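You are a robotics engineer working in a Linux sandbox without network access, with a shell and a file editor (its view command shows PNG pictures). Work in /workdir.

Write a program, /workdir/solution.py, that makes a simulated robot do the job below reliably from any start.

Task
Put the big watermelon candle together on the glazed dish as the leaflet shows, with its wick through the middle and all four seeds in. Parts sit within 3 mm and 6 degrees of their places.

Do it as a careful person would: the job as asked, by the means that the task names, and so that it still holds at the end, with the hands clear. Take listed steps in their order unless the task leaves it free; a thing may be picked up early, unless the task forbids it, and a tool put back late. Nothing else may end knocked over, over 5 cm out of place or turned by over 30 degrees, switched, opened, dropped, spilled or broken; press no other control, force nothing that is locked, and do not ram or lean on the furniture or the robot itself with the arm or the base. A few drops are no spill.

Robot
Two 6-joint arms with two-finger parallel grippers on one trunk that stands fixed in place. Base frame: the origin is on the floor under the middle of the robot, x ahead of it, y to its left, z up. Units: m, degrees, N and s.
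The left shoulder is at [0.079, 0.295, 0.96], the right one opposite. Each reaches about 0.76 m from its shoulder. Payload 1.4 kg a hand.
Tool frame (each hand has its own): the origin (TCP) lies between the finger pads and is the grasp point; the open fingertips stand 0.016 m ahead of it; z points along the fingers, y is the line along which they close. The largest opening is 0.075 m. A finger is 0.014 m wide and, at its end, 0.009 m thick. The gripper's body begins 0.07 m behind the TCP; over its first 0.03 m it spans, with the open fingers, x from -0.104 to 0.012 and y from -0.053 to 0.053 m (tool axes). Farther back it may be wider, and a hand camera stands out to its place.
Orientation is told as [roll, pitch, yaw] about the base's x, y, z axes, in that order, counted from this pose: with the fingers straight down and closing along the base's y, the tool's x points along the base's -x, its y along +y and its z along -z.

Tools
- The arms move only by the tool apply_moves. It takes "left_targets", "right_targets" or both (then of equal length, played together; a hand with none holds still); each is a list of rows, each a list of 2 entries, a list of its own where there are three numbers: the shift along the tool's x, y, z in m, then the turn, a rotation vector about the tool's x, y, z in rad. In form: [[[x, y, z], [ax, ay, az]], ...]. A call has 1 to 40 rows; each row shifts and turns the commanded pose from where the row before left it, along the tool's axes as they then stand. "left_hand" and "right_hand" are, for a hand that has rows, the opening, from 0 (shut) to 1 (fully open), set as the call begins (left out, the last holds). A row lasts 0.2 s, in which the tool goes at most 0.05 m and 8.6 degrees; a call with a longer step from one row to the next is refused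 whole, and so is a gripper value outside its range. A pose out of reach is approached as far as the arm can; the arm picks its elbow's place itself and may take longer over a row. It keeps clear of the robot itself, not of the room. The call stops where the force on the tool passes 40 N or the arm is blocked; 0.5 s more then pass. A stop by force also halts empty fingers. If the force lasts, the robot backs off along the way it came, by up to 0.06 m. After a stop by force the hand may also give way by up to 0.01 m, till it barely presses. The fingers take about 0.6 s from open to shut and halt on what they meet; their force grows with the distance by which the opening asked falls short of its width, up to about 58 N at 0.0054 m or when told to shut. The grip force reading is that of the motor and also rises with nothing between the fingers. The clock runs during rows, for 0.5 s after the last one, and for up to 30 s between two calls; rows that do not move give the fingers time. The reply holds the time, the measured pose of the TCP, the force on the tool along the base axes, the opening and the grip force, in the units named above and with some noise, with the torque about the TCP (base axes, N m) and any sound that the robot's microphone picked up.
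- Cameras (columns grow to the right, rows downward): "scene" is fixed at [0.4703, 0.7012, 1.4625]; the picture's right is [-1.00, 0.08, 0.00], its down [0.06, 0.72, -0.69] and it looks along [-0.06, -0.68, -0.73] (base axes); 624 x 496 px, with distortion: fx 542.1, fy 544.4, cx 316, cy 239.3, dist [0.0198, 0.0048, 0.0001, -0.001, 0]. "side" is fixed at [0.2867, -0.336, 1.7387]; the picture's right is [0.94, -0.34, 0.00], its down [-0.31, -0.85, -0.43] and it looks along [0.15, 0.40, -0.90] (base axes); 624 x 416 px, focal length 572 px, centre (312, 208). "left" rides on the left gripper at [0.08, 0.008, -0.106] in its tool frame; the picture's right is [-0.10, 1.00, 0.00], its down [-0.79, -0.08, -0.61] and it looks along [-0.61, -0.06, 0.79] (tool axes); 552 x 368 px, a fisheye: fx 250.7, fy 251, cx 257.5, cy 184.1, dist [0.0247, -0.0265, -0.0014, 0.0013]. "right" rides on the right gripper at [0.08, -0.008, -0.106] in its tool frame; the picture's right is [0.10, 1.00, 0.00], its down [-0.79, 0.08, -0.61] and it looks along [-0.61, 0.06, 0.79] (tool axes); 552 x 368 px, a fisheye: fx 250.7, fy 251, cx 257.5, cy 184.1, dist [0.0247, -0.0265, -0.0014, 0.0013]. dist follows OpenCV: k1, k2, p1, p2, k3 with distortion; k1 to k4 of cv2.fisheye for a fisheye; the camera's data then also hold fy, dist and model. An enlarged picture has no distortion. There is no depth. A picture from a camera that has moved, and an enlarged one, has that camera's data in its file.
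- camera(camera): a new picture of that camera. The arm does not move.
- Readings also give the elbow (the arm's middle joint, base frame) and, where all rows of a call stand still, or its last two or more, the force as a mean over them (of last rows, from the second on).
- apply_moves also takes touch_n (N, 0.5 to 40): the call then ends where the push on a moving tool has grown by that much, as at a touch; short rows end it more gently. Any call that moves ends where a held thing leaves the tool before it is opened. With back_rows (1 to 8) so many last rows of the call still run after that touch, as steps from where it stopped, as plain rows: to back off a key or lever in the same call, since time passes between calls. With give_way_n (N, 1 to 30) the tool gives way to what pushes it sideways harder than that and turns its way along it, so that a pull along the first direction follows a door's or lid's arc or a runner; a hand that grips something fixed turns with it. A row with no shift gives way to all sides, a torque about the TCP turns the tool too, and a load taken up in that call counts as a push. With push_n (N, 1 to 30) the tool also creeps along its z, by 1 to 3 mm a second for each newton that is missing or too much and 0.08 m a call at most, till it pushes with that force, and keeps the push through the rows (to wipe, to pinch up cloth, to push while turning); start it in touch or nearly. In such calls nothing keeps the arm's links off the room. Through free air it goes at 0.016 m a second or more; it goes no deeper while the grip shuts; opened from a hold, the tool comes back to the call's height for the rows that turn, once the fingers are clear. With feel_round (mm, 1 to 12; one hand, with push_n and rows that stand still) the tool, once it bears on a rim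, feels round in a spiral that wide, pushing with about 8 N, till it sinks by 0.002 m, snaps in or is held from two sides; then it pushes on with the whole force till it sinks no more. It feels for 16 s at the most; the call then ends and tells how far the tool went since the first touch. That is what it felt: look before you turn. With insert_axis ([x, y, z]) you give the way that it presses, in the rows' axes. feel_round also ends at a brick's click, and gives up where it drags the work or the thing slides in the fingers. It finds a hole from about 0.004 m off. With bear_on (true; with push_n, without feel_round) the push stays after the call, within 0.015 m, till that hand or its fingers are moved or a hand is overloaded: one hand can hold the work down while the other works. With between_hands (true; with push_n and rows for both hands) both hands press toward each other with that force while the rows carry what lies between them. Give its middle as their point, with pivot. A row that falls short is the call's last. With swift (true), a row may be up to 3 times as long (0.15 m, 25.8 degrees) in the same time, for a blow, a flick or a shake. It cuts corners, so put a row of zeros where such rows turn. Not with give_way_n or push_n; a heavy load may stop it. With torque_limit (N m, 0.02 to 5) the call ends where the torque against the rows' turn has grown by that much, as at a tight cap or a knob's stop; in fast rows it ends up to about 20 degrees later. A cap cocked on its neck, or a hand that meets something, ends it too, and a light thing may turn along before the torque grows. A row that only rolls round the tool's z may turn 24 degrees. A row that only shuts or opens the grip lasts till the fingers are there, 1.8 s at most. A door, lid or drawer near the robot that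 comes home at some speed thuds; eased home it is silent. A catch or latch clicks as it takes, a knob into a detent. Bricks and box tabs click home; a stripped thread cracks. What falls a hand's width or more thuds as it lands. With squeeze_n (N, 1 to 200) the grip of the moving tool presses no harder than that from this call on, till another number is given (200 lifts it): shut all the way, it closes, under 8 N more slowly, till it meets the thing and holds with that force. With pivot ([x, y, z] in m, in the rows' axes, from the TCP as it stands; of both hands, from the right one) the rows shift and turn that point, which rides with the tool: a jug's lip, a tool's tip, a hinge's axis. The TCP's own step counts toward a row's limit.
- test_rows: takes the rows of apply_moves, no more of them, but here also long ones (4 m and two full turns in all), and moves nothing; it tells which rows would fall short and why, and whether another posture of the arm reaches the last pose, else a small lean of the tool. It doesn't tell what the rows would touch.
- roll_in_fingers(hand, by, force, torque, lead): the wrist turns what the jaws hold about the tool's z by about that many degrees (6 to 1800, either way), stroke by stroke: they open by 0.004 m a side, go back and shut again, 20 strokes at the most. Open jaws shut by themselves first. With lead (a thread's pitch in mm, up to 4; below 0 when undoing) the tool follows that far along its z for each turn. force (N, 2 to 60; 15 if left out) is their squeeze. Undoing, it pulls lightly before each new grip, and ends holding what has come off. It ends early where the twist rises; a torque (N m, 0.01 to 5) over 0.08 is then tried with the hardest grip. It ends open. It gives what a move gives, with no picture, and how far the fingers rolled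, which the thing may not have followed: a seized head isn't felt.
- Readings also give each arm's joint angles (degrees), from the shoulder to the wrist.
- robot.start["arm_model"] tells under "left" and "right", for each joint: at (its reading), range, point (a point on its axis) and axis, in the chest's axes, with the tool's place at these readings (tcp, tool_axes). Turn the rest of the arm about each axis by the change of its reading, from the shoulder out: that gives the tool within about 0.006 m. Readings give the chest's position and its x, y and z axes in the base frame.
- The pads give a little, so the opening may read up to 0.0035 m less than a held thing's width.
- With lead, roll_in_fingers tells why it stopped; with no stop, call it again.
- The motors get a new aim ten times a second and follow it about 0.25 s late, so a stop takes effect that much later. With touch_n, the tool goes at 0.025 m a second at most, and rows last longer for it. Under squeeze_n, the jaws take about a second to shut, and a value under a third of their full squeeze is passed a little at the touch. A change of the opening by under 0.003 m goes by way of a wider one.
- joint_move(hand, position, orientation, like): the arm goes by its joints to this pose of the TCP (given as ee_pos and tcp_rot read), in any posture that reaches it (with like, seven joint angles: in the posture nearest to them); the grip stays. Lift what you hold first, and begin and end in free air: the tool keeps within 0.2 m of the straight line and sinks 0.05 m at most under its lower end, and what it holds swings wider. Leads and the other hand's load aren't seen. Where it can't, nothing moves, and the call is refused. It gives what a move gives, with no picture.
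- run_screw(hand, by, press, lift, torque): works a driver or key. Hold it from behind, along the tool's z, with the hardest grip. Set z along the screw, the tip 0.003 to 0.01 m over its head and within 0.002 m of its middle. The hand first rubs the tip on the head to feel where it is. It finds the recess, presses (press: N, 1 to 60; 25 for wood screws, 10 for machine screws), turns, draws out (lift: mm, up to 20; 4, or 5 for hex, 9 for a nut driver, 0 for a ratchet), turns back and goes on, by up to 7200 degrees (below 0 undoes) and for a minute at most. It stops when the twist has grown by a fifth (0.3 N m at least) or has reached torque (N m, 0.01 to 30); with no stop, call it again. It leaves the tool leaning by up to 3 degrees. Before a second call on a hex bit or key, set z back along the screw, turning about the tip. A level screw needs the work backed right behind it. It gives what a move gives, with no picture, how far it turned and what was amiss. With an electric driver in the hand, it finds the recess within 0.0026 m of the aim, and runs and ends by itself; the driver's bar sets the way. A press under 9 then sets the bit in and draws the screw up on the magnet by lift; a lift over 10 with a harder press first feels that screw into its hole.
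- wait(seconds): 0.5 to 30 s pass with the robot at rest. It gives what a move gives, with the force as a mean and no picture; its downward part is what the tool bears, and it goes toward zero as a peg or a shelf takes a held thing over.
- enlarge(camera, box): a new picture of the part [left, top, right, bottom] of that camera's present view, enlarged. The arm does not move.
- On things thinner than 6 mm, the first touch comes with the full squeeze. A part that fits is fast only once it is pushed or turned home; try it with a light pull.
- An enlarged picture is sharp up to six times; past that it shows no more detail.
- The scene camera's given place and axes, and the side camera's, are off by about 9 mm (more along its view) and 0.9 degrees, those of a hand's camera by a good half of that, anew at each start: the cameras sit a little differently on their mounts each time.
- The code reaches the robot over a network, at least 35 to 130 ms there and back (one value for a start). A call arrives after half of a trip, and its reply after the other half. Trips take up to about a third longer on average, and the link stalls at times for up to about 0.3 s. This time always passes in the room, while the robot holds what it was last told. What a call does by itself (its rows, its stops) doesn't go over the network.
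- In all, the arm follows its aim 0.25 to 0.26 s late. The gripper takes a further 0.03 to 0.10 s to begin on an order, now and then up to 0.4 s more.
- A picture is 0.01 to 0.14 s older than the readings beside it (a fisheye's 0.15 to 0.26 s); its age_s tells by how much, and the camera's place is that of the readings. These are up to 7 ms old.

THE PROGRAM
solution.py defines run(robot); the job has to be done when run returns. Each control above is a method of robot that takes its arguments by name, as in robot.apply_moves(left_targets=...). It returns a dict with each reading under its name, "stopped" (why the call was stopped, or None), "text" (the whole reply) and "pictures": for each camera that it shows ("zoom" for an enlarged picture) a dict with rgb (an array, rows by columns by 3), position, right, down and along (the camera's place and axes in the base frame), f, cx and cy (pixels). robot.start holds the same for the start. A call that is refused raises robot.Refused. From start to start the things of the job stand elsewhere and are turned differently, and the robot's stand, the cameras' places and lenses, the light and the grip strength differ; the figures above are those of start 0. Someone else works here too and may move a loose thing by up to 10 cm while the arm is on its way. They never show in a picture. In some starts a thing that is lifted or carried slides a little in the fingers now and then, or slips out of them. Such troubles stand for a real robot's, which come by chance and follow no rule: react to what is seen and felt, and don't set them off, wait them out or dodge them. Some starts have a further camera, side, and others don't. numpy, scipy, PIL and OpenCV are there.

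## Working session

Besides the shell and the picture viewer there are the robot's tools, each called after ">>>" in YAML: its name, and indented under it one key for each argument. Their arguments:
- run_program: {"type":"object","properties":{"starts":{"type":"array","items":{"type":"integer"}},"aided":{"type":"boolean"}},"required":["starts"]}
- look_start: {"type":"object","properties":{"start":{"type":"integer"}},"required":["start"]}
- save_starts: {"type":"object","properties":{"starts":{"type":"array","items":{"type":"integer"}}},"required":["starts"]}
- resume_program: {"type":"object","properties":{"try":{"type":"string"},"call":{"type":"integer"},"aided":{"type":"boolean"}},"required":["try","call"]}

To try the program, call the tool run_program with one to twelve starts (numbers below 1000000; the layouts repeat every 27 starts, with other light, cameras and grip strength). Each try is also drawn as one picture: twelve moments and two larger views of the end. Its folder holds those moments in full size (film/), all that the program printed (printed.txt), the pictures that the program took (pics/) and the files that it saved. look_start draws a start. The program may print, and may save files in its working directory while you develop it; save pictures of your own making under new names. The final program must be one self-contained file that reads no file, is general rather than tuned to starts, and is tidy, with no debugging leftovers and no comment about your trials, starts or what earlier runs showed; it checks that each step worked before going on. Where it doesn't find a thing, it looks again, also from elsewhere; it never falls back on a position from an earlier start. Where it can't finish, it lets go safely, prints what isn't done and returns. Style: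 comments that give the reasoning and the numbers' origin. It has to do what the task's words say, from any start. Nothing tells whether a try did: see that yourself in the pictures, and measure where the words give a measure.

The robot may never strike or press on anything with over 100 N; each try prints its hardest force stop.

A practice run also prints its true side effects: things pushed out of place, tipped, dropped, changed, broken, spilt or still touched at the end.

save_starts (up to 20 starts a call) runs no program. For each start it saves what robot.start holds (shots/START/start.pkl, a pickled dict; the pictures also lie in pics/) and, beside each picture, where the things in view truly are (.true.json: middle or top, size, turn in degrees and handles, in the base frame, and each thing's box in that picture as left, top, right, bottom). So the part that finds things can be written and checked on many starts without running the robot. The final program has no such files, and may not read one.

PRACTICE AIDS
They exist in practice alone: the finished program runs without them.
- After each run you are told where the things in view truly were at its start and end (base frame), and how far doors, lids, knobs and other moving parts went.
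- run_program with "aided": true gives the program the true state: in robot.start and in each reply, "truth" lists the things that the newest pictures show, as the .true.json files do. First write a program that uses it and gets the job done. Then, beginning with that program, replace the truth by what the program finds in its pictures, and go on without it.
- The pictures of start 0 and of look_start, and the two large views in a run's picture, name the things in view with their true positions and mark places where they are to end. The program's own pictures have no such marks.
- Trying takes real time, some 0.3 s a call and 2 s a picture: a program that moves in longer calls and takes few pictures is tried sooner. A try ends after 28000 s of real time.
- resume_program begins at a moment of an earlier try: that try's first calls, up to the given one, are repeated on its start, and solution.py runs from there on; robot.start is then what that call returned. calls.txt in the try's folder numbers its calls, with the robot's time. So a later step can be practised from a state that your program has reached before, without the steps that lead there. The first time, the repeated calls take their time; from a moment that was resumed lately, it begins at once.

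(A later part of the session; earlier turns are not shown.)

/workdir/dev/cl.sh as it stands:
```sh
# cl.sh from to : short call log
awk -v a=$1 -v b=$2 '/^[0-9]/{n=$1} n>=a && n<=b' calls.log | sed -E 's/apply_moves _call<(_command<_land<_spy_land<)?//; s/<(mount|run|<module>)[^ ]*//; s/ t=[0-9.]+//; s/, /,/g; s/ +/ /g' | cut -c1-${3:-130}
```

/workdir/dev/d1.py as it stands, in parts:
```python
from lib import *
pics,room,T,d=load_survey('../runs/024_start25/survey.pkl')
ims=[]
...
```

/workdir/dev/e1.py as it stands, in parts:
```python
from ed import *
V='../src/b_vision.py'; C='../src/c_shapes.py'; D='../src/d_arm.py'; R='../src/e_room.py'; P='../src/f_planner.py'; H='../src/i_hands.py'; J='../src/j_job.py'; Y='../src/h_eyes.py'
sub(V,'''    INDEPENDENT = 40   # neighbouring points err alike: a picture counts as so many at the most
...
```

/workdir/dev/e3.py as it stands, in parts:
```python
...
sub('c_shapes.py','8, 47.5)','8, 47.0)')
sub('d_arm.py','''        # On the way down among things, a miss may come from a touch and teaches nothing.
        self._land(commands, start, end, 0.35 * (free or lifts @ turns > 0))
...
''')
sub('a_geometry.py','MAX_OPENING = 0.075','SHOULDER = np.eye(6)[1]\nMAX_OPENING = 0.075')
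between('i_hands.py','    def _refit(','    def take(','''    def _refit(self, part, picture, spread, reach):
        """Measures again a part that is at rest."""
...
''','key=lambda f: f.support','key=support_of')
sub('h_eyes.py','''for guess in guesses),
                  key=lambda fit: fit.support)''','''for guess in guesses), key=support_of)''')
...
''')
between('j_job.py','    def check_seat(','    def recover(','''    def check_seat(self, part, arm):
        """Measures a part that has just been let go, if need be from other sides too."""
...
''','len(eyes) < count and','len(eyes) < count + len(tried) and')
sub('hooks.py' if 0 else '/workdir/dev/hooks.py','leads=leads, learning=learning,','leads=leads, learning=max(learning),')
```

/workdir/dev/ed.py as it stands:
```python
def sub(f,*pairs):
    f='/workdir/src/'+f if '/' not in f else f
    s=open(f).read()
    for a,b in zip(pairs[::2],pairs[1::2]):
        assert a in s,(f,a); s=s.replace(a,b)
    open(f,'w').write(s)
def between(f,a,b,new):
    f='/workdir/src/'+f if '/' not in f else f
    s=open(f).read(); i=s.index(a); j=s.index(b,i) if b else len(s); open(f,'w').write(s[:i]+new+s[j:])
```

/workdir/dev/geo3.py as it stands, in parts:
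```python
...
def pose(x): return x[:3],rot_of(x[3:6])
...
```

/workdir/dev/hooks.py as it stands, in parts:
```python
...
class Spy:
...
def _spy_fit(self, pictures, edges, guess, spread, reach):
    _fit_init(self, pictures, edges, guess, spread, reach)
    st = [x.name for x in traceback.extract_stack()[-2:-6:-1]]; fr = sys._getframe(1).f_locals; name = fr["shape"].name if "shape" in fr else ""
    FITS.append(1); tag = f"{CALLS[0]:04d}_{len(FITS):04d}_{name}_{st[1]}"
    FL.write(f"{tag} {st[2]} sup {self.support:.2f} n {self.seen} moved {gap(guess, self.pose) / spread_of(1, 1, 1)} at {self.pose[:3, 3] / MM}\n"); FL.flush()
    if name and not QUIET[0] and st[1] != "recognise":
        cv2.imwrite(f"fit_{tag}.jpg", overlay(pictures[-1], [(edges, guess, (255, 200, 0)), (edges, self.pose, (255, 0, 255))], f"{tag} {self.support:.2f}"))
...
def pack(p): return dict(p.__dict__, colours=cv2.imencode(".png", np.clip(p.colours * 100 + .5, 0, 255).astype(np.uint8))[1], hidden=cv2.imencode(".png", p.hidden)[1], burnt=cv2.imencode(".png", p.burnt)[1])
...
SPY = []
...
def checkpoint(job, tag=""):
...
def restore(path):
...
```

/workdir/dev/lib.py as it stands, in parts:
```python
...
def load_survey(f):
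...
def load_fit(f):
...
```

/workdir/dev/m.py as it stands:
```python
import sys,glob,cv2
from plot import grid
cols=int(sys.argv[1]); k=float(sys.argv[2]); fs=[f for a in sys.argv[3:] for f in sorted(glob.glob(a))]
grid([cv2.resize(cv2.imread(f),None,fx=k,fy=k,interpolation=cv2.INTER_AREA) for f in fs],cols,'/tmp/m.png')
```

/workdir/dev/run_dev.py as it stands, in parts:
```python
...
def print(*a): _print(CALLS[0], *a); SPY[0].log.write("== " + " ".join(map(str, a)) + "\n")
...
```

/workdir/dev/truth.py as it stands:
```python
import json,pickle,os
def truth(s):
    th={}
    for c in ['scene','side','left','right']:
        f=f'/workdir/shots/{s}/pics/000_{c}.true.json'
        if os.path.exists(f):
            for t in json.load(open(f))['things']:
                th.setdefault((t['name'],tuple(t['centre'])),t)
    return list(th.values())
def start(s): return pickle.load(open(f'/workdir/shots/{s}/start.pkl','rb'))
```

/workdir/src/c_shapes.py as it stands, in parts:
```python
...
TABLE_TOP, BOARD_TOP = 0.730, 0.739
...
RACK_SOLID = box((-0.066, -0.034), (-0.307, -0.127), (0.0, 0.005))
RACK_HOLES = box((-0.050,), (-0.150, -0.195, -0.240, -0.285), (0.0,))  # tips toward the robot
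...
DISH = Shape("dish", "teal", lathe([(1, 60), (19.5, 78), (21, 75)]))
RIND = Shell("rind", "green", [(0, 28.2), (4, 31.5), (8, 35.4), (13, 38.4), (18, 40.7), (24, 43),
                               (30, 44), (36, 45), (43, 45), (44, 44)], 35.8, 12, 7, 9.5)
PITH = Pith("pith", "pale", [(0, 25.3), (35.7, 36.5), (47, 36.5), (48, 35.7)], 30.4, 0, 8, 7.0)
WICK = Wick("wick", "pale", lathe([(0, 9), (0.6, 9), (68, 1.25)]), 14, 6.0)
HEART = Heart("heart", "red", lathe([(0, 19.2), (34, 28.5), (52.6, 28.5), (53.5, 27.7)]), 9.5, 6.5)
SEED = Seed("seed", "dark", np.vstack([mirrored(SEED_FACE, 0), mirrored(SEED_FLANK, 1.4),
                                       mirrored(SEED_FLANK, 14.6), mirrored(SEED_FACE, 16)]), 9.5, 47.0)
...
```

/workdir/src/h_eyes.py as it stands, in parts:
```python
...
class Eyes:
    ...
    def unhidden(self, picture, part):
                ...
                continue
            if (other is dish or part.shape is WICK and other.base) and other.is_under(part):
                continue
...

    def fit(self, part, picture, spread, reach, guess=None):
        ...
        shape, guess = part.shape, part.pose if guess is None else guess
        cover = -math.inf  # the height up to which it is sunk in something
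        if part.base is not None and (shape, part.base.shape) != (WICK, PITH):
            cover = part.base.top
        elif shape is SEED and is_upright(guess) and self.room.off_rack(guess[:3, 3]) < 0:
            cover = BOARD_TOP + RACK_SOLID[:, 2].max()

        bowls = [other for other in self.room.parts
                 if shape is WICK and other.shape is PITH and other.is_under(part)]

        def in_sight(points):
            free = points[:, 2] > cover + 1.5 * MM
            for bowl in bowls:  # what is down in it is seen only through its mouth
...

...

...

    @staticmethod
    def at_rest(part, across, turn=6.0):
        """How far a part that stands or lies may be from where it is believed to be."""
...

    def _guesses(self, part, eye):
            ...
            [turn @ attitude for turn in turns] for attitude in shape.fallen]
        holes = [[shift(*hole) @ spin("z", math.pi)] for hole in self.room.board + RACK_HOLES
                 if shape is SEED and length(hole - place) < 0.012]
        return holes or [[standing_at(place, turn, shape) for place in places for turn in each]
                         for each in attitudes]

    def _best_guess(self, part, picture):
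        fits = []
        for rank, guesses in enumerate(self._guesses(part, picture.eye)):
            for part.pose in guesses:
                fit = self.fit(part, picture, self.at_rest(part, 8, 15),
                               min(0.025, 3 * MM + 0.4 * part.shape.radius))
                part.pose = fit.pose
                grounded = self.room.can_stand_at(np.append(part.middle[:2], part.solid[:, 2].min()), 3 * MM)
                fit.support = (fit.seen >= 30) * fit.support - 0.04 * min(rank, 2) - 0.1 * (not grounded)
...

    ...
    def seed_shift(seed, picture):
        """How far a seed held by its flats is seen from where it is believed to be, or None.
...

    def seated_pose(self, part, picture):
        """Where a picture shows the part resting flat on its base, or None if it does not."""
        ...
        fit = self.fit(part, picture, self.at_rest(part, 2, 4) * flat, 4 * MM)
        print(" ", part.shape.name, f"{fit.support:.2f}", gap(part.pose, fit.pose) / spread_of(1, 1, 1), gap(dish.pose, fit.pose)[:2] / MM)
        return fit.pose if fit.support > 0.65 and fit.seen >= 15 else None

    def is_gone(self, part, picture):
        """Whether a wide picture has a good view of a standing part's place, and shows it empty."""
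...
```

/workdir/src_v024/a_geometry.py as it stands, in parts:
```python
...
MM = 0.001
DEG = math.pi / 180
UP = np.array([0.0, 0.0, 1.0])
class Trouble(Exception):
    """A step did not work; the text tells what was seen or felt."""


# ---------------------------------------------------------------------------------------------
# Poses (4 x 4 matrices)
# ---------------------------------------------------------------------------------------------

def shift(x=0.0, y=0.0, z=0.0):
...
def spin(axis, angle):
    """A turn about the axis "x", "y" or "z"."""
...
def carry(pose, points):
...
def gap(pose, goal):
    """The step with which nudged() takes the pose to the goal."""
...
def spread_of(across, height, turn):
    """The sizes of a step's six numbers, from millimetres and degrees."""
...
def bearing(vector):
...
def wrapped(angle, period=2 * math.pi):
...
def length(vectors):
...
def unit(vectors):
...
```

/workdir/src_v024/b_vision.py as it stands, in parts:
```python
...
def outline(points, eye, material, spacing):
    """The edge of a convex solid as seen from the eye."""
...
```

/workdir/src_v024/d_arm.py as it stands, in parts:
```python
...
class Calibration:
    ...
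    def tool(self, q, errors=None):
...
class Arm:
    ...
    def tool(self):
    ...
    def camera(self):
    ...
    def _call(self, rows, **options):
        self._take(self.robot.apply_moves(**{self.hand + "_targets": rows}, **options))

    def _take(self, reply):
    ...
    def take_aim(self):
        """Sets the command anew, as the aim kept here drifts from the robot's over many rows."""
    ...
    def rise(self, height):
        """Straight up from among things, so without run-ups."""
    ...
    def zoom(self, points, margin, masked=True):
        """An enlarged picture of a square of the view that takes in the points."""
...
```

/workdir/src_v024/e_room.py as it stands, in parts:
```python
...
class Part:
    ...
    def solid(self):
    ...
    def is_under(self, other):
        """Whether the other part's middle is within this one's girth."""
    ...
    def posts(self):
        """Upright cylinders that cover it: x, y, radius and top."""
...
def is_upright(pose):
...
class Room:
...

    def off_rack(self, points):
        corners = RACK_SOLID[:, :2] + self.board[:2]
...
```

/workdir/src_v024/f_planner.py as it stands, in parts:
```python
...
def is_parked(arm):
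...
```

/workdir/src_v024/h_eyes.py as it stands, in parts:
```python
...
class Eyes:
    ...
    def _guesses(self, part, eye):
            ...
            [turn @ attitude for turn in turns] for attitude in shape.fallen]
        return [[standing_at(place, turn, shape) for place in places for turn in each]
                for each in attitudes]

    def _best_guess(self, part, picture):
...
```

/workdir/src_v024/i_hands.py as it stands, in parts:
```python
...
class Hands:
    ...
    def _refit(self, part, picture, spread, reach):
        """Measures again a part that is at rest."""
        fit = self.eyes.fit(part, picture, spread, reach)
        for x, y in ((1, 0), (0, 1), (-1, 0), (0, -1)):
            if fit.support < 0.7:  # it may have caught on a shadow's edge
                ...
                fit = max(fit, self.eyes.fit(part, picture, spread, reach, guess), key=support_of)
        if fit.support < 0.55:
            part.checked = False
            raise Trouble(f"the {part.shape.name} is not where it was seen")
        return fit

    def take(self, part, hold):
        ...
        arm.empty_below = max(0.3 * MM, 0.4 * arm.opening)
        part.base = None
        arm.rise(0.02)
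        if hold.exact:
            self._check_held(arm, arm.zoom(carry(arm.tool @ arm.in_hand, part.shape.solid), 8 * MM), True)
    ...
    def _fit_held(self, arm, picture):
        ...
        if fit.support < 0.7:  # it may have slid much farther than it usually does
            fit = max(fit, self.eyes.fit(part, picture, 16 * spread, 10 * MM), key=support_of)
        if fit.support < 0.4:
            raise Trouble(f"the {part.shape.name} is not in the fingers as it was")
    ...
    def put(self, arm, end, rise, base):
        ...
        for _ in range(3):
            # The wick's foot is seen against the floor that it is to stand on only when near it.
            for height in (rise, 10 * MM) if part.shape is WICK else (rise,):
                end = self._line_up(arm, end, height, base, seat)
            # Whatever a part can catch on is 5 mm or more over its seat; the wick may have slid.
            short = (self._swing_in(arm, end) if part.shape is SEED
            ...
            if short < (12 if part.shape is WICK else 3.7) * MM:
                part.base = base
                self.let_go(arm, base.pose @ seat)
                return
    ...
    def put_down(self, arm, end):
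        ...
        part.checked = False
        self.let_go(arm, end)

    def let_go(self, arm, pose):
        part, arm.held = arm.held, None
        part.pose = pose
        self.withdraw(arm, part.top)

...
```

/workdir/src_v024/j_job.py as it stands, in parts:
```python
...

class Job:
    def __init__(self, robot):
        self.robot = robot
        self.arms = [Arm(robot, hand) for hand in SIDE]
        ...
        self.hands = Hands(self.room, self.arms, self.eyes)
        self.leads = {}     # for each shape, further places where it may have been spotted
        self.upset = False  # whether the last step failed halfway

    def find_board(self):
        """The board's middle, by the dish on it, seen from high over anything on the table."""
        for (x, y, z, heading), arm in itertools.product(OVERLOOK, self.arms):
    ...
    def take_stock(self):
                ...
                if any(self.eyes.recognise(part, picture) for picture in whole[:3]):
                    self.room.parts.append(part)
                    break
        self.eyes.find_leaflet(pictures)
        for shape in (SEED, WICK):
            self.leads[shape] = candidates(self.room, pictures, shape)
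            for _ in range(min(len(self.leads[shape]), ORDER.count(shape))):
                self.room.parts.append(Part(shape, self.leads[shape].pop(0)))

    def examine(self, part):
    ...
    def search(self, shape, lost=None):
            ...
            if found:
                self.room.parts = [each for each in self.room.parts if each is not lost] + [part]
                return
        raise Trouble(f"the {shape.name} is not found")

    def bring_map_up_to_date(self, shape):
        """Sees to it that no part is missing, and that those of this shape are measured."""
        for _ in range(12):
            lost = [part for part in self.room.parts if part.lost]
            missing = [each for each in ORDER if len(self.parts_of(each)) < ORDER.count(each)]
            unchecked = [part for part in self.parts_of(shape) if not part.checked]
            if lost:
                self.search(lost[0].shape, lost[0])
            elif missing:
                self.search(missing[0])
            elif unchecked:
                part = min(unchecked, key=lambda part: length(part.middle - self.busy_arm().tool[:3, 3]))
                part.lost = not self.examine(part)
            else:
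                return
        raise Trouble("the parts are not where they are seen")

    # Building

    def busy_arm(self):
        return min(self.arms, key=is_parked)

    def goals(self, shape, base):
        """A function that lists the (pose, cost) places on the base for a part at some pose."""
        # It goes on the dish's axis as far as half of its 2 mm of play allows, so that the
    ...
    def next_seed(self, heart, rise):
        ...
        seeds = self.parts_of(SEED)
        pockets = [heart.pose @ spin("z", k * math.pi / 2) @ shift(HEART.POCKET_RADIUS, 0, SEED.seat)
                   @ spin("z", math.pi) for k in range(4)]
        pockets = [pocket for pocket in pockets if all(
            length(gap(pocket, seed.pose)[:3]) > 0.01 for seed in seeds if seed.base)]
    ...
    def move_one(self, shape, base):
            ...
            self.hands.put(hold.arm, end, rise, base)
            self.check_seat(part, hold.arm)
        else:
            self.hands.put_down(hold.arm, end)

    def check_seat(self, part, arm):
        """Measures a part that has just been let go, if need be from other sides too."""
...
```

View /tmp/m.png

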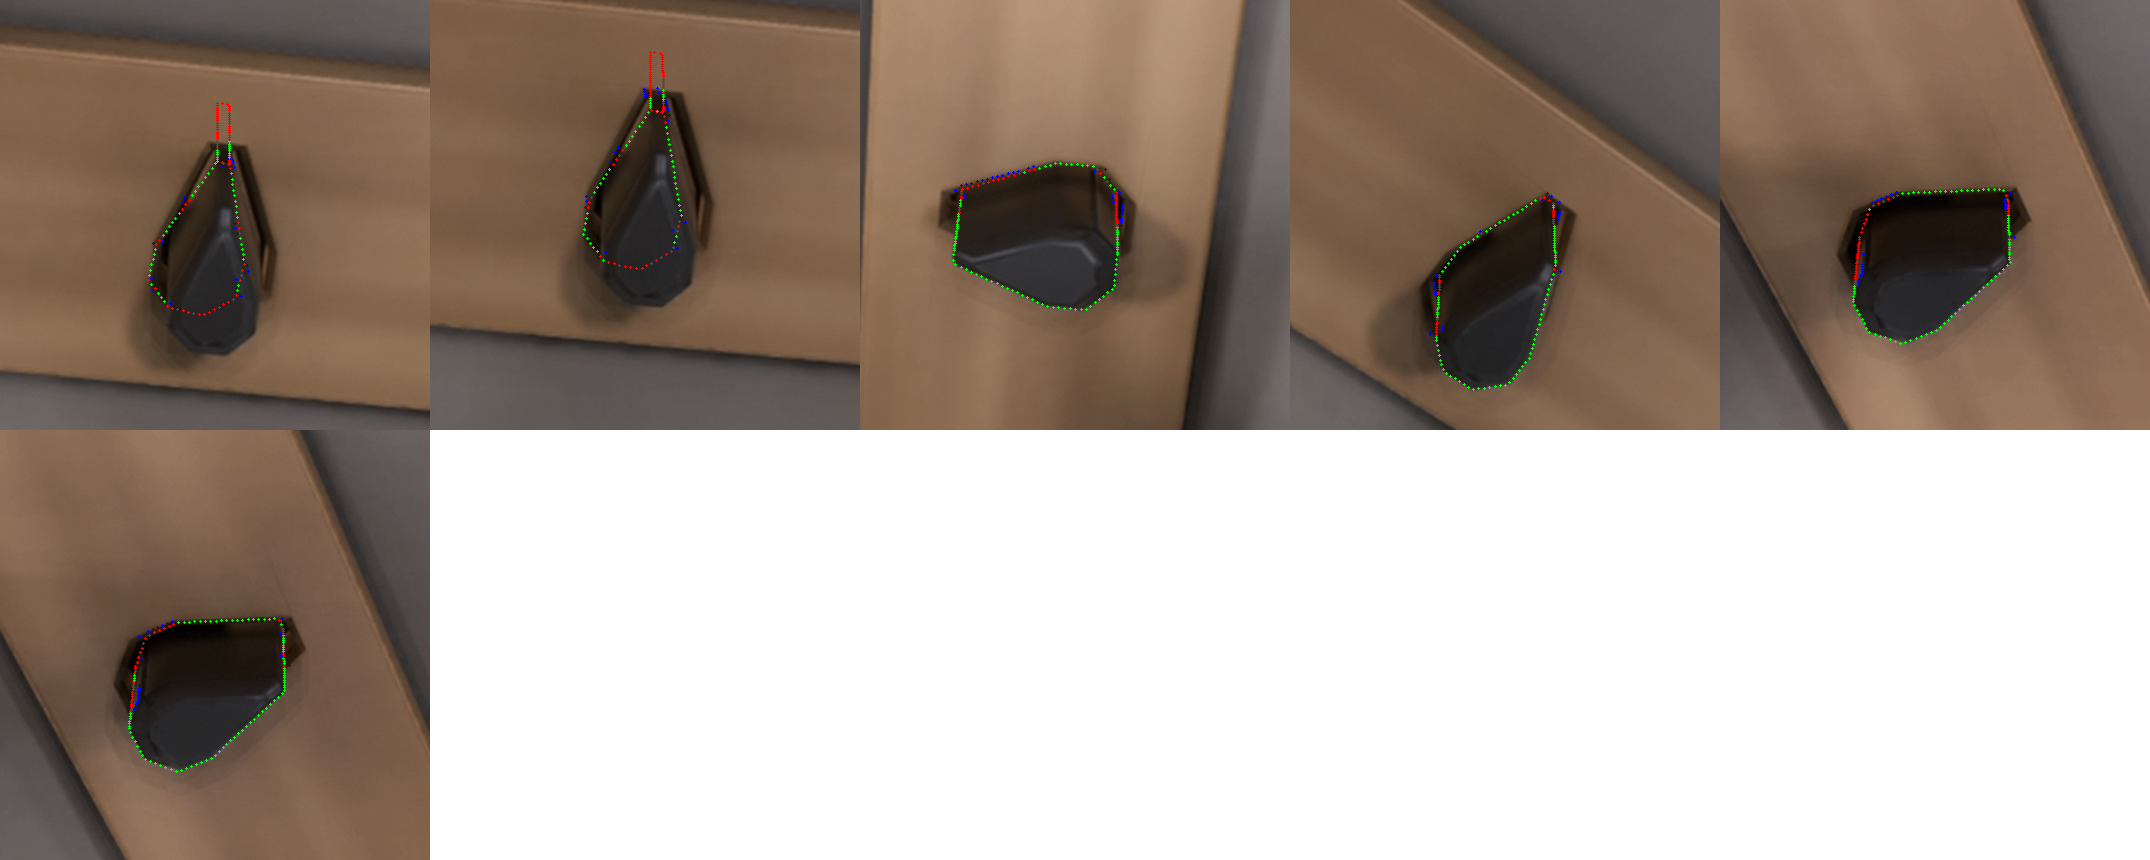

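```bash
cd /workdir && python3 - <<'E'
import sys; sys.path.insert(0,'dev')
from ed import *
sub('h_eyes.py','''        holes = [[shift(*hole) @ spin("z", math.pi)] for hole in self.room.board + RACK_HOLES
                 if shape is SEED and length(hole - place) < 0.012]
        return holes or [[standing_at(place, turn, shape) for place in places for turn in each]
                         for each in attitudes]
''','''        return [[standing_at(place, turn, shape) for place in places for turn in each]
                for each in attitudes]
''','''    def _best_guess(self, part, picture):
        fits = []
''','''    def _best_guess(self, part, picture):
        for hole in self.room.board + RACK_HOLES:
            if part.shape is SEED and length((hole - part.middle)[:2]) < 0.011:
                # A wider search would catch on the dark hole's outline.
                part.pose = shift(*hole) @ spin("z", math.pi)
                return self.fit_again(part, picture, self.at_rest(part, 1.5, 3), 2.5 * MM)
        fits = []
''','''    @staticmethod
    def at_rest(''','''    def fit_again(self, part, picture, spread, reach):
        """The same with further tries from nearby, in case it catches on a shadow's edge."""
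        fit = self.fit(part, picture, spread, reach)
        for x, y in ((0, 0), (1, 0), (0, 1), (-1, 0), (0, -1)):
            if fit.support < 0.72:
                guess = shift(x * reach / 3, y * reach / 3) @ part.pose
                fit = max(fit, self.fit(part, picture, spread, reach / 2, guess), key=support_of)
        return fit

    @staticmethod
    def at_rest(''')
between('i_hands.py','        fit = self.eyes.fit(part, picture, spread, reach)\n','        if fit.support < 0.55:','''        fit = self.eyes.fit_again(part, picture, spread, reach)
''')
E
cd dev; OMP_NUM_THREADS=1 python3 r3.py 024_start25 024_start15
```

```text
024_start25 fit_0189_0156_seed_recognise.pkl True True 0.79 [ -49.84 -194.44   -0.03] 0.13537258808890132 -179.73307591004212
024_start25 fit_0209_0249_seed_recognise.pkl True True 0.86 [ -49.74 -194.64   -0.01] 0.32882199812735863 179.63257664729417
024_start25 fit_0392_0327_seed_recognise.pkl True True 0.93 [ -49.94 -195.11    0.  ] 0.6257045898731405 -179.03620814145205
024_start25 fit_0410_0351_seed_recognise.pkl True True 0.90 [ -49.75 -194.14    0.06] 0.017786856229443294 -179.43257612329708
024_start15 fit_0177_0156_seed_recognise.pkl True True 0.87 [ -49.96 -194.64    0.  ] 0.17330635612284964 -179.93709833381791
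024_start15 fit_0180_0169_seed_recognise.pkl True True 0.87 [ -50.45 -238.8     0.03] 0.1471295196488181 179.86783524602063
```

```bash
cd /workdir; grep "^02[1-6]" runs/024_start25/fits.log | grep -v "take_bearings\|_recognise" | cut -c1-140; cd dev; python3 m.py 5 0.7 '../runs/024_start25/fit_02[1-6]*seed*.jpg'
```

```text
0215_0251_seed__refit take sup 0.88 n 128 moved [-0.2  1.4 -0.   0.4 -0.3  0.6] at [ 466.3 -202.7  738.9]
0219_0252_seed__refit take sup 0.92 n 131 moved [ 0.   0.1 -0.1  0.3  0.  -0.1] at [ 466.4 -202.6  738.8]
0222_0252_seed_shift -0.5
0226_0252_seed_shift 0.2
0226_0253_heart__refit _line_up sup 0.97 n 116 moved [ 1.8  1.3  0.3  0.2 -0.3  0. ] at [489.4  27.9 762.1]
0235_0253_seed_shift -0.1
0235_0254_heart__refit _line_up sup 0.97 n 118 moved [ 2.3  2.1  0.5  0.2 -0.4  0.1] at [489.9  28.6 762.3]
0243_0254_seed_shift -0.7
0243_0255_heart__refit _line_up sup 0.97 n 122 moved [ 2.9  1.2  0.4 -0.  -0.3 -0.2] at [490.5  27.8 762.2]
```

View /tmp/m.png

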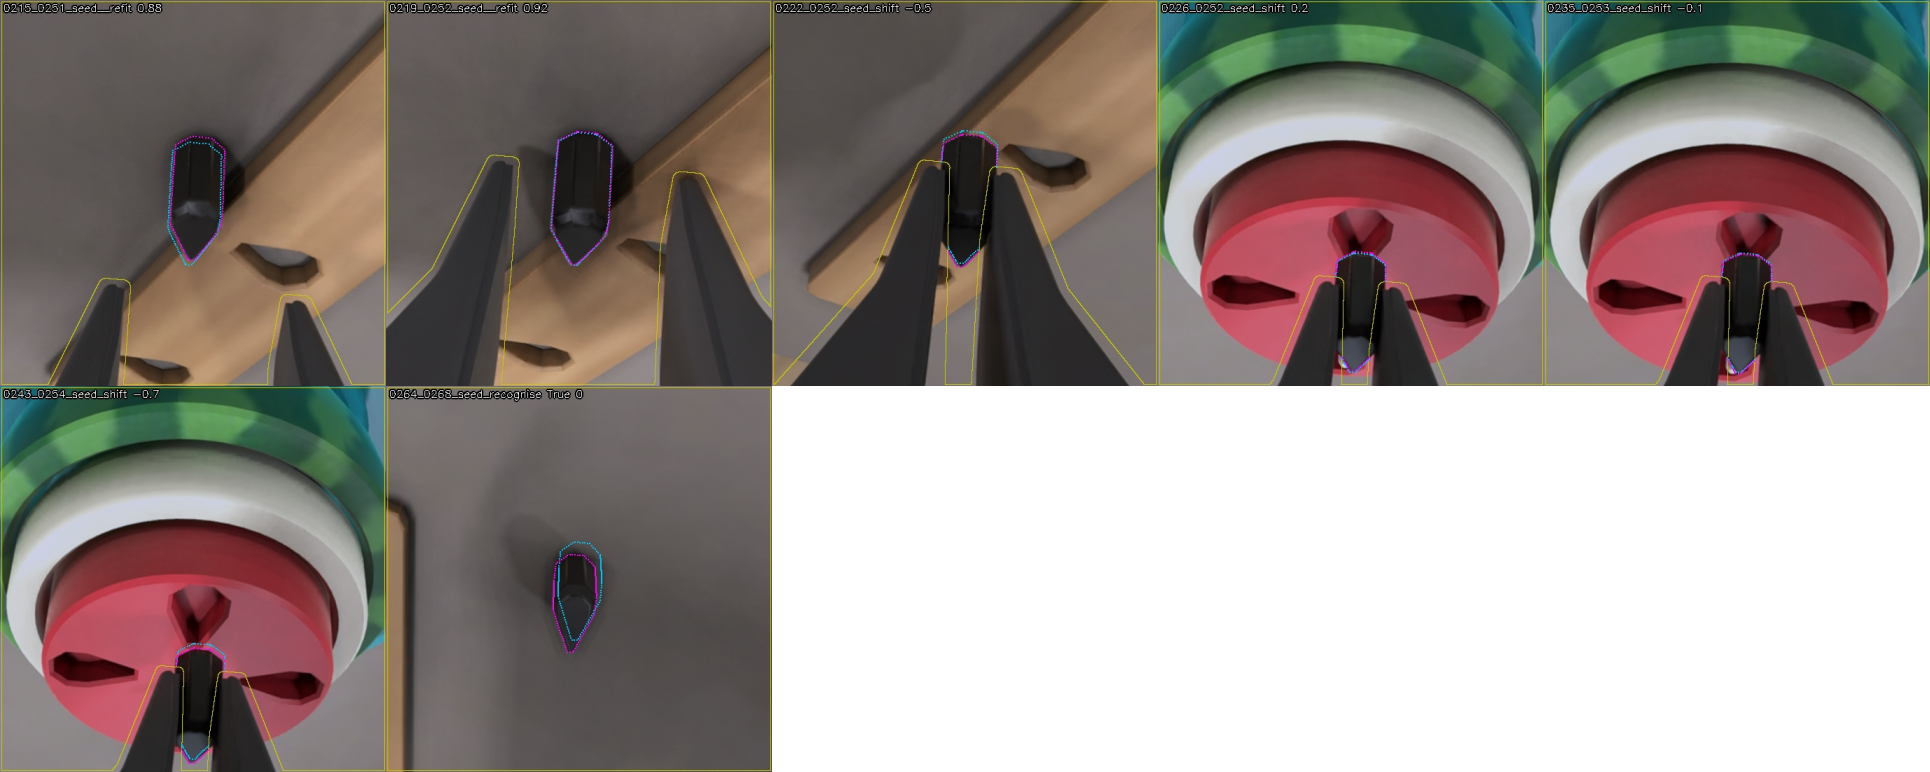

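```bash
cd /workdir/runs/024_start25; sh ../../dev/cl.sh 222 251 170; cd ../../dev; python3 - <<'E'
from lib import *
d=load_survey('../runs/024_start25/survey.pkl')[3]; print(d/MM)
for c in ('0226','0235','0243'):
    S=load_fit(glob.glob(f'../runs/024_start25/fit_{c}*seed_shift.pkl')[0]); H=load_fit(glob.glob(f'../runs/024_start25/fit_{c}*heart__refit.pkl')[0])
    s,h=carry(S['guess'],SEED.middle),carry(H['pose'],HEART.middle)
    ts=[t for t in S['truth'] if 'seed' in t['name'] and t['centre'][2]>.8][0]; th=[t for t in S['truth'] if 'heart' in t['name']][0]
    print(c,'bel',(s-h)/MM,'true',(np.subtract(ts['centre'],th['centre']))/MM,'seed-true',(s-d-ts['centre'])/MM,'heart-true',(h-d-th['centre'])/MM,ts['yaw'],ts['tilt'],bearing(S['guess'][:,0])/DEG,th['yaw'],bearing(H['pose'][:,0])/DEG, 'ray',unit(s-S['pics'][0].eye))
E
```

```text
222 enlarge zoom<take<move_one<_spy_move<build 
223 glide<_travel right n=7 p=[0.4625,-0.1951,0.7969] F=[0.4,-0.6,0.1] w=0.0073 g=43.6 
 turn -0.0 -1.7 -1.0 2.6 -0.0 0.0 miss 0.07 -0.16 -0.02 -0.15 -0.02 0.32 mm [0.8 0.7 1.2]
224 glide<_travel right n=26 p=[0.4343,-0.0129,0.8487] F=[0.5,-0.2,0.7] w=0.0073 g=43.3 
 turn 19.3 -0.7 -10.2 -7.2 25.3 86.4 miss -0.04 -0.40 0.46 -0.26 0.06 0.10 mm [-0.4 -0.6 1. ]
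225 glide<_travel right n=10 p=[0.4664,0.0117,0.8471] F=[-0.4,-0.6,-0.9] w=0.0073 g=43.7 
 turn 0.1 10.1 -17.5 7.5 -0.1 -0.1 miss 0.01 -0.03 0.24 -0.07 -0.08 -0.25 mm [-0.7 -0.5 -0.9]
226 enlarge zoom<_line_up<put<move_one<_spy_move<build 
227 step<settle right n=14 p=[0.4664,0.0118,0.8412] F=[-3.3,-2.0,-0.3] w=0.0073 g=43.4 
 turn 0.0 1.4 -1.4 0.0 0.0 -0.7 miss -0.00 -0.44 0.95 0.04 -0.01 0.07 mm [-3.2 -2.5 -1.1]
228 step<settle right n=13 p=[0.4698,0.0145,0.8412] F=[-3.6,-3.0,-1.8] w=0.0073 g=43.0 
 turn 0.0 0.7 -1.0 0.0 0.0 -0.7 miss 0.03 0.25 -0.22 0.06 -0.10 -0.06 mm [ 0.2 0.2 -1.1]
229 step<settle right n=12 p=[0.4698,0.0154,0.8442] F=[2.9,2.2,-0.2] w=0.0073 g=43.0 
 turn 0.0 0.7 0.0 0.0 0.0 0.0 miss 0.08 -0.26 0.11 -0.06 0.02 0.05 mm [-0.2 0.7 1.8]
230 step<settle right n=12 p=[0.4701,0.014,0.8406] F=[-3.6,-3.3,-1.2] w=0.0073 g=43.1 
 turn 0.0 0.7 0.0 0.0 0.0 0.8 miss -0.06 0.25 -0.09 0.04 -0.01 0.06 mm [ 0.2 -0.7 -1.8]
231 step<settle right n=12 p=[0.4704,0.0145,0.8426] F=[0.1,-0.4,-0.3] w=0.0073 g=42.7 
 turn 0.0 0.7 0.0 0.0 0.0 -0.7 miss 0.02 -0.05 0.06 -0.08 -0.01 0.12 mm [0.1 0.1 0.2]
232 sink<_swing_in right n=10 p=[0.4692,0.0133,0.8373] F=[-2.4,-1.5,0.3] w=0.0073 g=43.6 
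 turn 0.0 1.0 0.0 0.0 0.0 0.0 miss -0.04 -0.41 0.01 0.08 0.03 0.03 mm [0.6 0.1 3.4]
233 sink<_swing_in right n=8 p=[0.4691,0.0134,0.8367] F=[-2.9,-3.0,0.1] w=0.0073 g=43.1 
 turn 0.0 0.7 0.0 0.0 0.0 0.0 miss 0.02 -0.61 -0.03 -0.00 -0.02 -0.01 mm [1.1 1. 5.4]
== short 4.9 [ 0.4 0. 4.9 -0.8 0.8 0.3]
234 step<rise right n=11 p=[0.4678,0.0126,0.8459] F=[3.1,2.1,0.1] w=0.0073 g=42.8 
 turn 0.0 -1.4 0.0 0.7 0.0 0.0 miss -0.00 0.22 0.02 0.18 0.06 -0.05 mm [-1.1 -0.7 -2.2]
235 enlarge zoom<_line_up<put<move_one<_spy_move<build 
236 step<settle right n=13 p=[0.4682,0.0133,0.8429] F=[-1.0,-0.9,0.4] w=0.0073 g=42.6 
 turn 0.0 1.0 -1.1 0.0 0.0 -0.7 miss -0.00 -0.41 0.64 0.04 -0.00 0.11 mm [-1.9 -1.6 0.3]
237 step<settle right n=13 p=[0.4685,0.0137,0.8409] F=[-3.3,-1.8,-1.4] w=0.0073 g=43.3 
 turn 0.0 0.7 0.7 0.0 0.0 -0.7 miss -0.00 -0.00 0.33 0.09 0.00 -0.08 mm [-1.7 -1.2 -1.7]
238 step<settle right n=12 p=[0.4708,0.0156,0.844] F=[-1.8,-2.0,-0.5] w=0.0073 g=43.0 
 turn 0.0 0.0 0.7 0.0 0.0 0.0 miss 0.04 -0.02 -0.15 -0.01 -0.06 0.02 mm [0.6 0.6 1. ]
239 sink<_swing_in right n=11 p=[0.4701,0.0143,0.838] F=[-2.3,-1.0,0.2] w=0.0073 g=43.3 
 turn 0.0 1.1 0.0 0.0 0.0 0.0 miss -0.08 -0.44 -0.03 -0.01 0.03 0.05 mm [1.3 0.2 3.9]
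240 sink<_swing_in right n=8 p=[0.4702,0.014,0.8376] F=[-2.1,-2.5,1.5] w=0.0073 g=42.3 
 turn 0.0 0.7 0.0 0.0 0.0 0.0 miss -0.03 -0.66 0.00 0.00 -0.02 -0.03 mm [1.3 0.6 5.7]
== short 5.6 [ 0.8 -0. 5.6 -0.8 1.2 -0.5]
241 step<rise right n=11 p=[0.4689,0.0129,0.8459] F=[-0.5,-0.6,-0.9] w=0.0073 g=43.3 
 turn 0.0 -1.3 0.0 0.7 0.0 0.0 miss -0.03 0.29 -0.05 0.27 0.06 0.01 mm [-1.1 -0.9 -2.4]
242 step<settle right n=12 p=[0.4691,0.0141,0.8486] F=[0.8,1.3,-0.6] w=0.0073 g=43.0 
 turn 0.0 0.7 0.0 0.0 0.7 0.7 miss 0.03 0.03 -0.02 -0.03 -0.04 -0.05 mm [-0. 0.3 -0.1]
243 enlarge zoom<_line_up<put<move_one<_spy_move<build 
244 step<settle right n=13 p=[0.4702,0.0143,0.8409] F=[-1.1,-1.2,-1.2] w=0.0073 g=43.2 
 turn 0.0 1.1 -0.8 0.0 0.0 0.7 miss 0.00 0.22 -0.03 0.07 -0.00 0.04 mm [-0.5 -0.4 -1.8]
245 step<settle right n=12 p=[0.4701,0.0144,0.8405] F=[-1.9,-0.9,-0.1] w=0.0073 g=43.1 
 turn 0.0 0.7 0.0 0.0 0.0 0.0 miss 0.01 0.27 -0.02 -0.01 0.00 -0.01 mm [-0.4 -0.2 -2.2]
246 step<settle right n=12 p=[0.4705,0.015,0.8432] F=[0.7,-0.5,-0.3] w=0.0073 g=43.1 
 turn 0.0 0.7 0.0 0.0 0.0 0.0 miss 0.03 -0.06 0.03 -0.04 -0.02 0.02 mm [-0. 0.3 0.4]
247 step<settle right n=12 p=[0.471,0.0149,0.8436] F=[0.9,0.9,0.1] w=0.0073 g=43.2 
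 turn 0.0 0.0 0.0 0.0 0.0 0.7 miss -0.02 -0.03 -0.03 -0.02 0.01 0.07 mm [0.4 0. 0.4]
248 sink<_swing_in right n=10 p=[0.4707,0.014,0.8394] F=[1.3,0.0,1.3] w=0.0073 g=42.6 
 turn 0.0 1.1 0.0 0.0 0.0 0.0 miss -0.06 -0.60 -0.01 -0.03 0.00 -0.01 mm [1.5 0.5 5.2]
249 sink<_swing_in right n=8 p=[0.4709,0.0138,0.8394] F=[-0.2,0.7,0.7] w=0.0073 g=42.6 
 turn 0.0 0.7 0.0 0.0 0.0 0.0 miss -0.04 -0.66 -0.08 0.05 0.01 0.01 mm [1.5 0.7 6. ]
== short 7.3 [ 0.8 0.1 7.3 -0.9 1.2 1.3]
250 step<rise right n=11 p=[0.4718,0.0143,0.8498] F=[0.5,1.5,-0.3] w=0.0073 g=43.5 
 turn 0.0 -1.4 0.6 0.0 0.0 0.0 miss -0.01 -0.08 -0.15 -0.07 -0.03 -0.02 mm [1.1 0.6 1.5]
== the seed stops 7 mm short of its place
251 joint_move take_aim<recover<_spy_recover<build 
[ 3.77 -3.38  0.  ]
0226 bel [-15.07 -14.6   43.64] true [-15. -14.  43.] seed-true [0.48 0.56 0.5 ] heart-true [ 0.55  1.16 -0.14] -134.0 1 44.40549823589994 179.0 44.641796995714735 ray [ 0.54  0.62 -0.57]
0235 bel [-14.31 -14.4   42.15] true [-13. -13.  41.] seed-true [-0.31  0.52  1.2 ] heart-true [1.   1.92 0.05] -133.0 1 44.88319583030986 180.0 44.75175824554795 ray [ 0.54  0.62 -0.57]
0243 bel [-13.66 -12.39  44.83] true [-11. -11.  44.] seed-true [-1.04 -1.21  0.81] heart-true [ 1.62  0.18 -0.03] -134.0 4 44.773806440559184 180.0 44.44394114814316 ray [ 0.54  0.62 -0.57]
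```

```bash
cd /workdir && python3 - <<'E'
import sys; sys.path.insert(0,'dev')
from ed import *
sub('a_geometry.py','''    """A step did not work; the text tells what was seen or felt."""
''','''    """A step did not work; the text tells what was seen or felt."""


class NotFound(Trouble):
    """A part has been looked for everywhere."""
''')
sub('d_arm.py','''        self._take(self.robot.apply_moves(**{self.hand + "_targets": rows}, **options))
''','''        try:
            reply = self.robot.apply_moves(**{self.hand + "_targets": rows}, **options)
        except self.robot.Refused as refusal:
            raise Trouble(f"a move of the {self.hand} arm was refused: {refusal}") from refusal
        self._take(reply)
''')
sub('i_hands.py','''            # The wick's foot is seen against the floor that it is to stand on only when near it.
            for height in (rise, 10 * MM) if part.shape is WICK else (rise,):
                end = self._line_up(arm, end, height, base, seat)
''','''            end = self._line_up(arm, end, rise, base, seat)
''','''            fit = max(fit, self.eyes.fit(part, picture, 16 * spread, 10 * MM), key=support_of)
''','''            wide = self.eyes.fit(part, picture, 16 * spread, 10 * MM)
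            fit = wide if wide.support > max(0.65, fit.support + 0.05) else fit
''','''        part.base = None
        arm.rise(0.02)
''','''        # Straight up till it is out of whatever it stood in.
        around = [other.top for other in self.room.parts
                  if other is not part and not other.lost and other.is_under(part)]
        part.base = None
        arm.rise(max(0.02, max(around, default=0) + 0.01 - part.solid[:, 2].min()))
''')
between('h_eyes.py','        print(" ", part.shape.name','    def is_gone','''        # The wick's place shows only by its disc, unless it stands in the heart's hole.
        enough = 75 if (part.shape, base.shape) == (WICK, PITH) else 8
        return fit if fit.support > 0.65 and fit.seen >= enough else None

''')
sub('h_eyes.py','def seated_pose(','def seated_fit(')
between('j_job.py','    def bring_map_up_to_date','    # Building','''    def bring_map_up_to_date(self, shape):
        """Sees to it that all parts are on the map, and that the loose ones of this shape are measured.

        A part that is not found holds up the work only when it is needed, as it may be hidden
        behind another till then.
        """
        for _ in range(12):
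            lost = [part for part in self.room.parts if part.lost]
            loose = [part for part in self.parts_of(shape) if part.base is None]
            missing = [each for each in ORDER if len(self.parts_of(each)) < ORDER.count(each)
                       and (not self.vain_searches[each] or each is shape and not loose)]
            unchecked = [part for part in loose if not part.checked]
            if lost:
                self.search(lost[0].shape, lost[0])
            elif missing:
                self.search(missing[0])
            elif unchecked:
                part = min(unchecked, key=lambda part: length(part.middle - self.busy_arm().tool[:3, 3]))
                part.lost = not self.examine(part)
            else:
                return
        raise Trouble("the parts are not where they are seen")

''')
sub('j_job.py','''                self.room.parts = [each for each in self.room.parts if each is not lost] + [part]
                return
        raise Trouble(f"the {shape.name} is not found")
''','''                self.room.parts.append(part)
                break
        else:
            self.vain_searches[shape] += 1
        self.room.parts = [each for each in self.room.parts if each is not lost]
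        if self.vain_searches[shape] == 3:
            raise NotFound(f"the {shape.name} is not to be found")
''','''        self.leads = {}     # for each shape, further places where it may have been spotted
        self.upset = False  # whether the last step failed halfway
''','''        self.leads = {}     # for each shape, further places where it may have been spotted
        self.vain_searches = collections.Counter()
        self.upset = False  # whether the last step failed halfway
        self.inspected = False  # whether the finished candle has had its last look
''')
between('j_job.py','    def check_seat(',None,'''    def clear_away(self, part):
        """Takes a part out of the candle again and puts it on the board."""
        hold, end, _ = Planner(self.room, self.arms, part).transfer(lambda _: [], HOVER)
        self.hands.take(part, hold)
        self.hands.put_down(hold.arm, end)

    # Checking

    def seat_of(self, part):
        """The pose that a part in the candle should have."""
        base = part.base
        if part.shape is SEED:
            return min(pockets_of(base), key=lambda pocket: length(gap(pocket, part.pose)[:3]))
        height = part.pose[2, 3] if base.shape is HEART else base.pose[2, 3] + part.shape.seat
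        return shift(*base.pose[:2, 3], height) @ spin("z", bearing(part.pose[:, 0]))

    def is_off(self, part, pose):
        """The task allows 3 mm and 6 degrees; the measure is good to a sixth of that."""
        off = gap(self.seat_of(part), pose)
        if part.shape is WICK:
            return length(off[:2]) > 5 * MM  # the heart's funnel takes in nearly twice that
        if part.shape is SEED:
            return length(off[:2]) > 2.6 * MM or abs(off[5]) > 5 * DEG
        return length(off[:2]) > 1.5 * MM and length(gap(self.room.dish.pose, pose)[:2]) > 2.2 * MM

    def check_seats(self, parts, *arms):
        """Measures parts in the candle: with the arms that are over it, then from other sides."""
        poor = {part: [] for part in parts}
        others = self.hands.views(parts[0].middle, 0.1, 3, *(arm.camera for arm in arms))
        for arm in itertools.chain(arms, others):
            frames = [part.base if part.base.shape is HEART else self.room.dish for part in poor]
            picture = arm.zoom(np.vstack([part.solid for part in [*poor, *frames]]), 3 * MM)
            for part in list(poor):
                fit = self.eyes.seated_fit(part, picture)
                print(" ", part.shape.name, fit and (f"{fit.support:.2f}", gap(self.seat_of(part), fit.pose) / spread_of(1, 1, 1)))
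                if fit and self.is_off(part, fit.pose):
                    poor[part].append(fit)
                elif fit:
                    part.pose, part.checked = fit.pose, True
                    del poor[part]
            if not poor:
                return
        for part, fits in poor.items():
            part.base, part.lost, part.checked = None, not fits, True
            if fits:
                part.pose = max(fits, key=support_of).pose
        raise Trouble("not in place: " + ", ".join(part.shape.name for part in poor))

    def doubt_the_top(self):
        """Has the uppermost parts of the candle checked anew."""
        for part in self.placed():
            part.checked &= any(other.base is part for other in self.room.parts)

    def recover(self):
        """After a step has failed: nothing in the fingers, and these clear of everything."""
        for arm in self.arms:
            arm.take_aim()
            if not is_parked(arm):
                arm.mishaps.append(arm.tool)
            if arm.held:
                self.hands.put_down(arm, Planner(self.room, self.arms, arm.held).aside(arm))
            elif not is_parked(arm):
                near = [top for x, y, radius, top in self.room.posts()
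                        if length(arm.tool[:2, 3] - [x, y]) < radius + 0.05]
                self.hands.withdraw(arm, max(near, default=BOARD_TOP))

    # The whole

    def placed(self):
        return sorted((part for part in self.room.parts if part.base),
                      key=lambda part: ORDER.index(part.shape))

    def to_do(self):
        placed = collections.Counter(part.shape for part in self.placed())
        return list((collections.Counter(ORDER) - placed).elements())

    def advance(self):
        """Does what is next; tells whether there was anything left to do."""
        if self.upset:
            self.recover()
            self.upset = False
        placed, to_do = self.placed(), self.to_do()
        if not to_do and not self.inspected:  # a later seed's fingers may have met an earlier one
            self.doubt_the_top()
        self.inspected = not to_do
        unchecked = [part for part in placed if not part.checked]
        if unchecked:
            self.check_seats(unchecked)
        elif to_do and placed and ORDER.index(placed[-1].shape) > ORDER.index(to_do[0]):
            self.clear_away(placed[-1])
        elif to_do:
            self.bring_map_up_to_date(to_do[0])
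            self.move_one(to_do[0], self.parts_of(BASES[to_do[0]])[0])
        return bool(unchecked or to_do)

    def build(self):
        """Works till the candle is done, or till twelve steps in a row have brought it no further."""
        fewest, steps = len(ORDER), 0
        while steps < 12:
            try:
                if not self.advance():
                    return
            except NotFound:
                raise
            except Trouble as trouble:
                print(trouble)
                self.upset = True
                if any(length((arm.tool[:3, 3] - self.room.dish.middle)[:2]) < 0.12 for arm in self.arms):
                    self.doubt_the_top()
            left = len(self.to_do())
            fewest, steps = min(fewest, left), steps + 1 if left >= fewest else 0
        raise Trouble("the steps keep failing")

    def leave(self):
        """Lets go safely of whatever is held, and takes the hands clear."""
        for _ in range(3):
            try:
                if self.upset:
                    self.recover()
                for arm in self.arms:
                    self.hands.park(arm)
                return
            except Trouble as trouble:
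                print(trouble)
                self.upset = True
''')
sub('j_job.py','''            self.check_seat(part, hold.arm)
        else:''','''            for wick in in_the_way[1:]:  # it should now stand out of the heart's hole
                wick.base, wick.checked = part, False
                wick.pose = shift(*gap(wick.pose, part.pose)[:2]) @ wick.pose
            self.check_seats([part] + in_the_way[1:], hold.arm)
        else:''','''        pockets = [heart.pose @ spin("z", k * math.pi / 2) @ shift(HEART.POCKET_RADIUS, 0, SEED.seat)
                   @ spin("z", math.pi) for k in range(4)]
        pockets = [pocket for pocket in pockets if all(''','''        pockets = [pocket for pocket in pockets_of(heart) if all(''','''

class Job:''','''

def pockets_of(heart):
    """The four seeds' poses, each with its tip toward the wick."""
    return [heart.pose @ spin("z", k * math.pi / 2) @ shift(HEART.POCKET_RADIUS, 0, SEED.seat)
            @ spin("z", math.pi) for k in range(4)]


class Job:''')
sub('i_hands.py','''                part.base = base
                self.let_go(arm, base.pose @ seat)''','''                part.base = base
                self.let_go(arm, base.pose @ seat)''','''        part.checked = False
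        self.let_go(arm, end)
''','''        self.let_go(arm, end)
''','''        part.pose = pose
        self.withdraw''','''        part.pose, part.checked = pose, False
        self.withdraw''')
E
cat > src/z_run.py <<'E'


def run(robot):
    job = None
    try:
        job = Job(robot)
        job.take_stock()
        job.build()
    except Trouble as trouble:
        print(f"Giving up, as {trouble}.")
    if job:
        job.leave()
    to_do = job.to_do() if job else ORDER
    print("Not in the candle: " + ", ".join(shape.name for shape in to_do) if to_do
          else "The candle is put together.")
E
cat > dev/run_dev.py <<'E'
RESUME = None
_move_one = Job.move_one
def _spy_move(self, shape, base):
    SPY[0].log.write(f"== move {shape.name}\n"); return _move_one(self, shape, base)
Job.move_one = _spy_move
_advance = Job.advance
def _spy_advance(self): checkpoint(self); return _advance(self)
Job.advance = _spy_advance
_survey = Job.survey
def _spy_survey(self):
    pictures = _survey(self)
    if not os.path.exists("survey.pkl"): pickle.dump(dict(pics=[pack(p) for p in pictures], board=self.room.board, truth=TRUTH.get("all")), open("survey.pkl", "wb"))
    return pictures
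Job.survey = _spy_survey
_print = print
def print(*a):
    text = " ".join(map(str, a)); SPY[0].log.write("== " + text + "\n"); SPY[0].log.flush()
    if not text.startswith(" "): _print(CALLS[0], *a)
_drop = Arm.drop
def _spy_drop(self):
    part = _drop(self); print("DROP", part.shape.name, "from dish", (part.pose[:3, 3] - JOB[0].room.dish.pose[:3, 3]) / MM, "in", "<".join(x.name for x in traceback.extract_stack()[-5:-10:-1])); return part
Arm.drop = _spy_drop
JOB = []
def verdict(robot):
    T = robot.camera(camera="scene").get("truth") or []
    dish = [t for t in T if "dish" in t["name"]]
    if not dish: return
    c = np.array(dish[0]["centre"]); out = []; heart = [t for t in T if "heart" in t["name"]]
    for t in T:
        n = [k for k in ("rind", "pith", "wick", "heart", "seed") if k in t["name"]]
        if not n: continue
        z = dict(rind=.771, pith=.780, wick=.796, heart=.789, seed=.817)[n[0]]; d = (np.array(t["centre"]) - c)[:2]; yaw = ""
        if n[0] == "seed" and heart:
            k = round((bearing(d) / DEG - heart[0]["yaw"] - 45) / 90) * 90 + heart[0]["yaw"] + 45
            d = d - .01835 * np.array([math.cos(k * DEG), math.sin(k * DEG)]); yaw = f" y{wrapped(t['yaw'] - k, 360):.0f}"
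        out.append(f"{n[0]} {length(d) / MM:.1f} z{(t['centre'][2] - z) / MM:.0f} t{t['tilt']}{yaw}")
    print("TRUE", " | ".join(out))
import os
@guarded
def run(robot):
    robot = Spy(robot)
    if RESUME: job = restore(RESUME); JOB.append(job)
    else: job = Job(robot); JOB.append(job); job.take_stock()
    try: job.build()
    except Trouble as trouble: print("GIVE UP", trouble)
    job.leave(); print("left:", [shape.name for shape in job.to_do()]); verdict(robot)
E
grep -n "sits\|seated_pose" dev/hooks.py; sh dev/build.sh run_dev.py
```

```text
2534 solution.py
```

```bash
cd /workdir && python3 - <<'E'
import sys; sys.path.insert(0,'dev')
from ed import *
sub('h_eyes.py','''            if (other is dish or part.shape is WICK and other.base) and other.is_under(part):''',
'''            if (other is dish or part.shape is WICK) and other.is_under(part):''')
between('h_eyes.py','        cover = -math.inf  #','        def in_sight','''        cover = -math.inf  # the height up to which it is sunk in something
        bowls = []
        if shape is WICK:
            cover = max([other.top for other in self.room.round_about(part, HEART)], default=cover)
            bowls = self.room.round_about(part, PITH)
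        elif part.base is not None:
            cover = part.base.top
        elif shape is SEED and is_upright(guess) and self.room.off_rack(guess[:3, 3]) < 0:
            cover = BOARD_TOP + RACK_SOLID[:, 2].max()

''')
sub('h_eyes.py','''        enough = 75 if (part.shape, base.shape) == (WICK, PITH) else 8
''','''        enough = 75 if part.shape is WICK and not self.room.round_about(part, HEART) else 8
''')
sub('e_room.py','''    def off_rack(self''','''    def round_about(self, part, *shapes):
        """The other parts of these shapes within whose girth this one is."""
        return [other for other in self.parts if other is not part and not other.lost
                and other.shape in shapes and other.is_under(part)]

    def off_rack(self''')
sub('i_hands.py','''        around = [other.top for other in self.room.parts
                  if other is not part and not other.lost and other.is_under(part)]
''','''        around = [other.top for other in self.room.round_about(part, DISH, RIND, PITH, WICK, HEART)]
''')
sub('j_job.py','''                wick.base, wick.checked = part, False
                wick.pose = shift(*gap(wick.pose, part.pose)[:2]) @ wick.pose
''','''                wick.pose = shift(*gap(wick.pose, part.pose)[:2]) @ wick.pose
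''','''        height = part.pose[2, 3] if base.shape is HEART else base.pose[2, 3] + part.shape.seat
        return shift(*base.pose[:2, 3], height) @ spin("z", bearing(part.pose[:, 0]))
''','''        return shift(*carry(base.pose, [0, 0, part.shape.seat])) @ spin("z", bearing(part.pose[:, 0]))
''','''            frames = [part.base if part.base.shape is HEART else self.room.dish for part in poor]
''','''            frames = [part.base if part.shape is SEED else self.room.dish for part in poor]
''')
sub('/workdir/dev/hooks.py','''st = [x.name for x in traceback.extract_stack()[-2:-6:-1]]; fr''','''st = [x.name for x in traceback.extract_stack()[-2:-8:-1] if x.name != "fit_again"]; fr''','''st[1] != "recognise"''','''st[1] != "_best_guess"''')
E
sh dev/build.sh run_dev.py
```

```text
2537 solution.py
```

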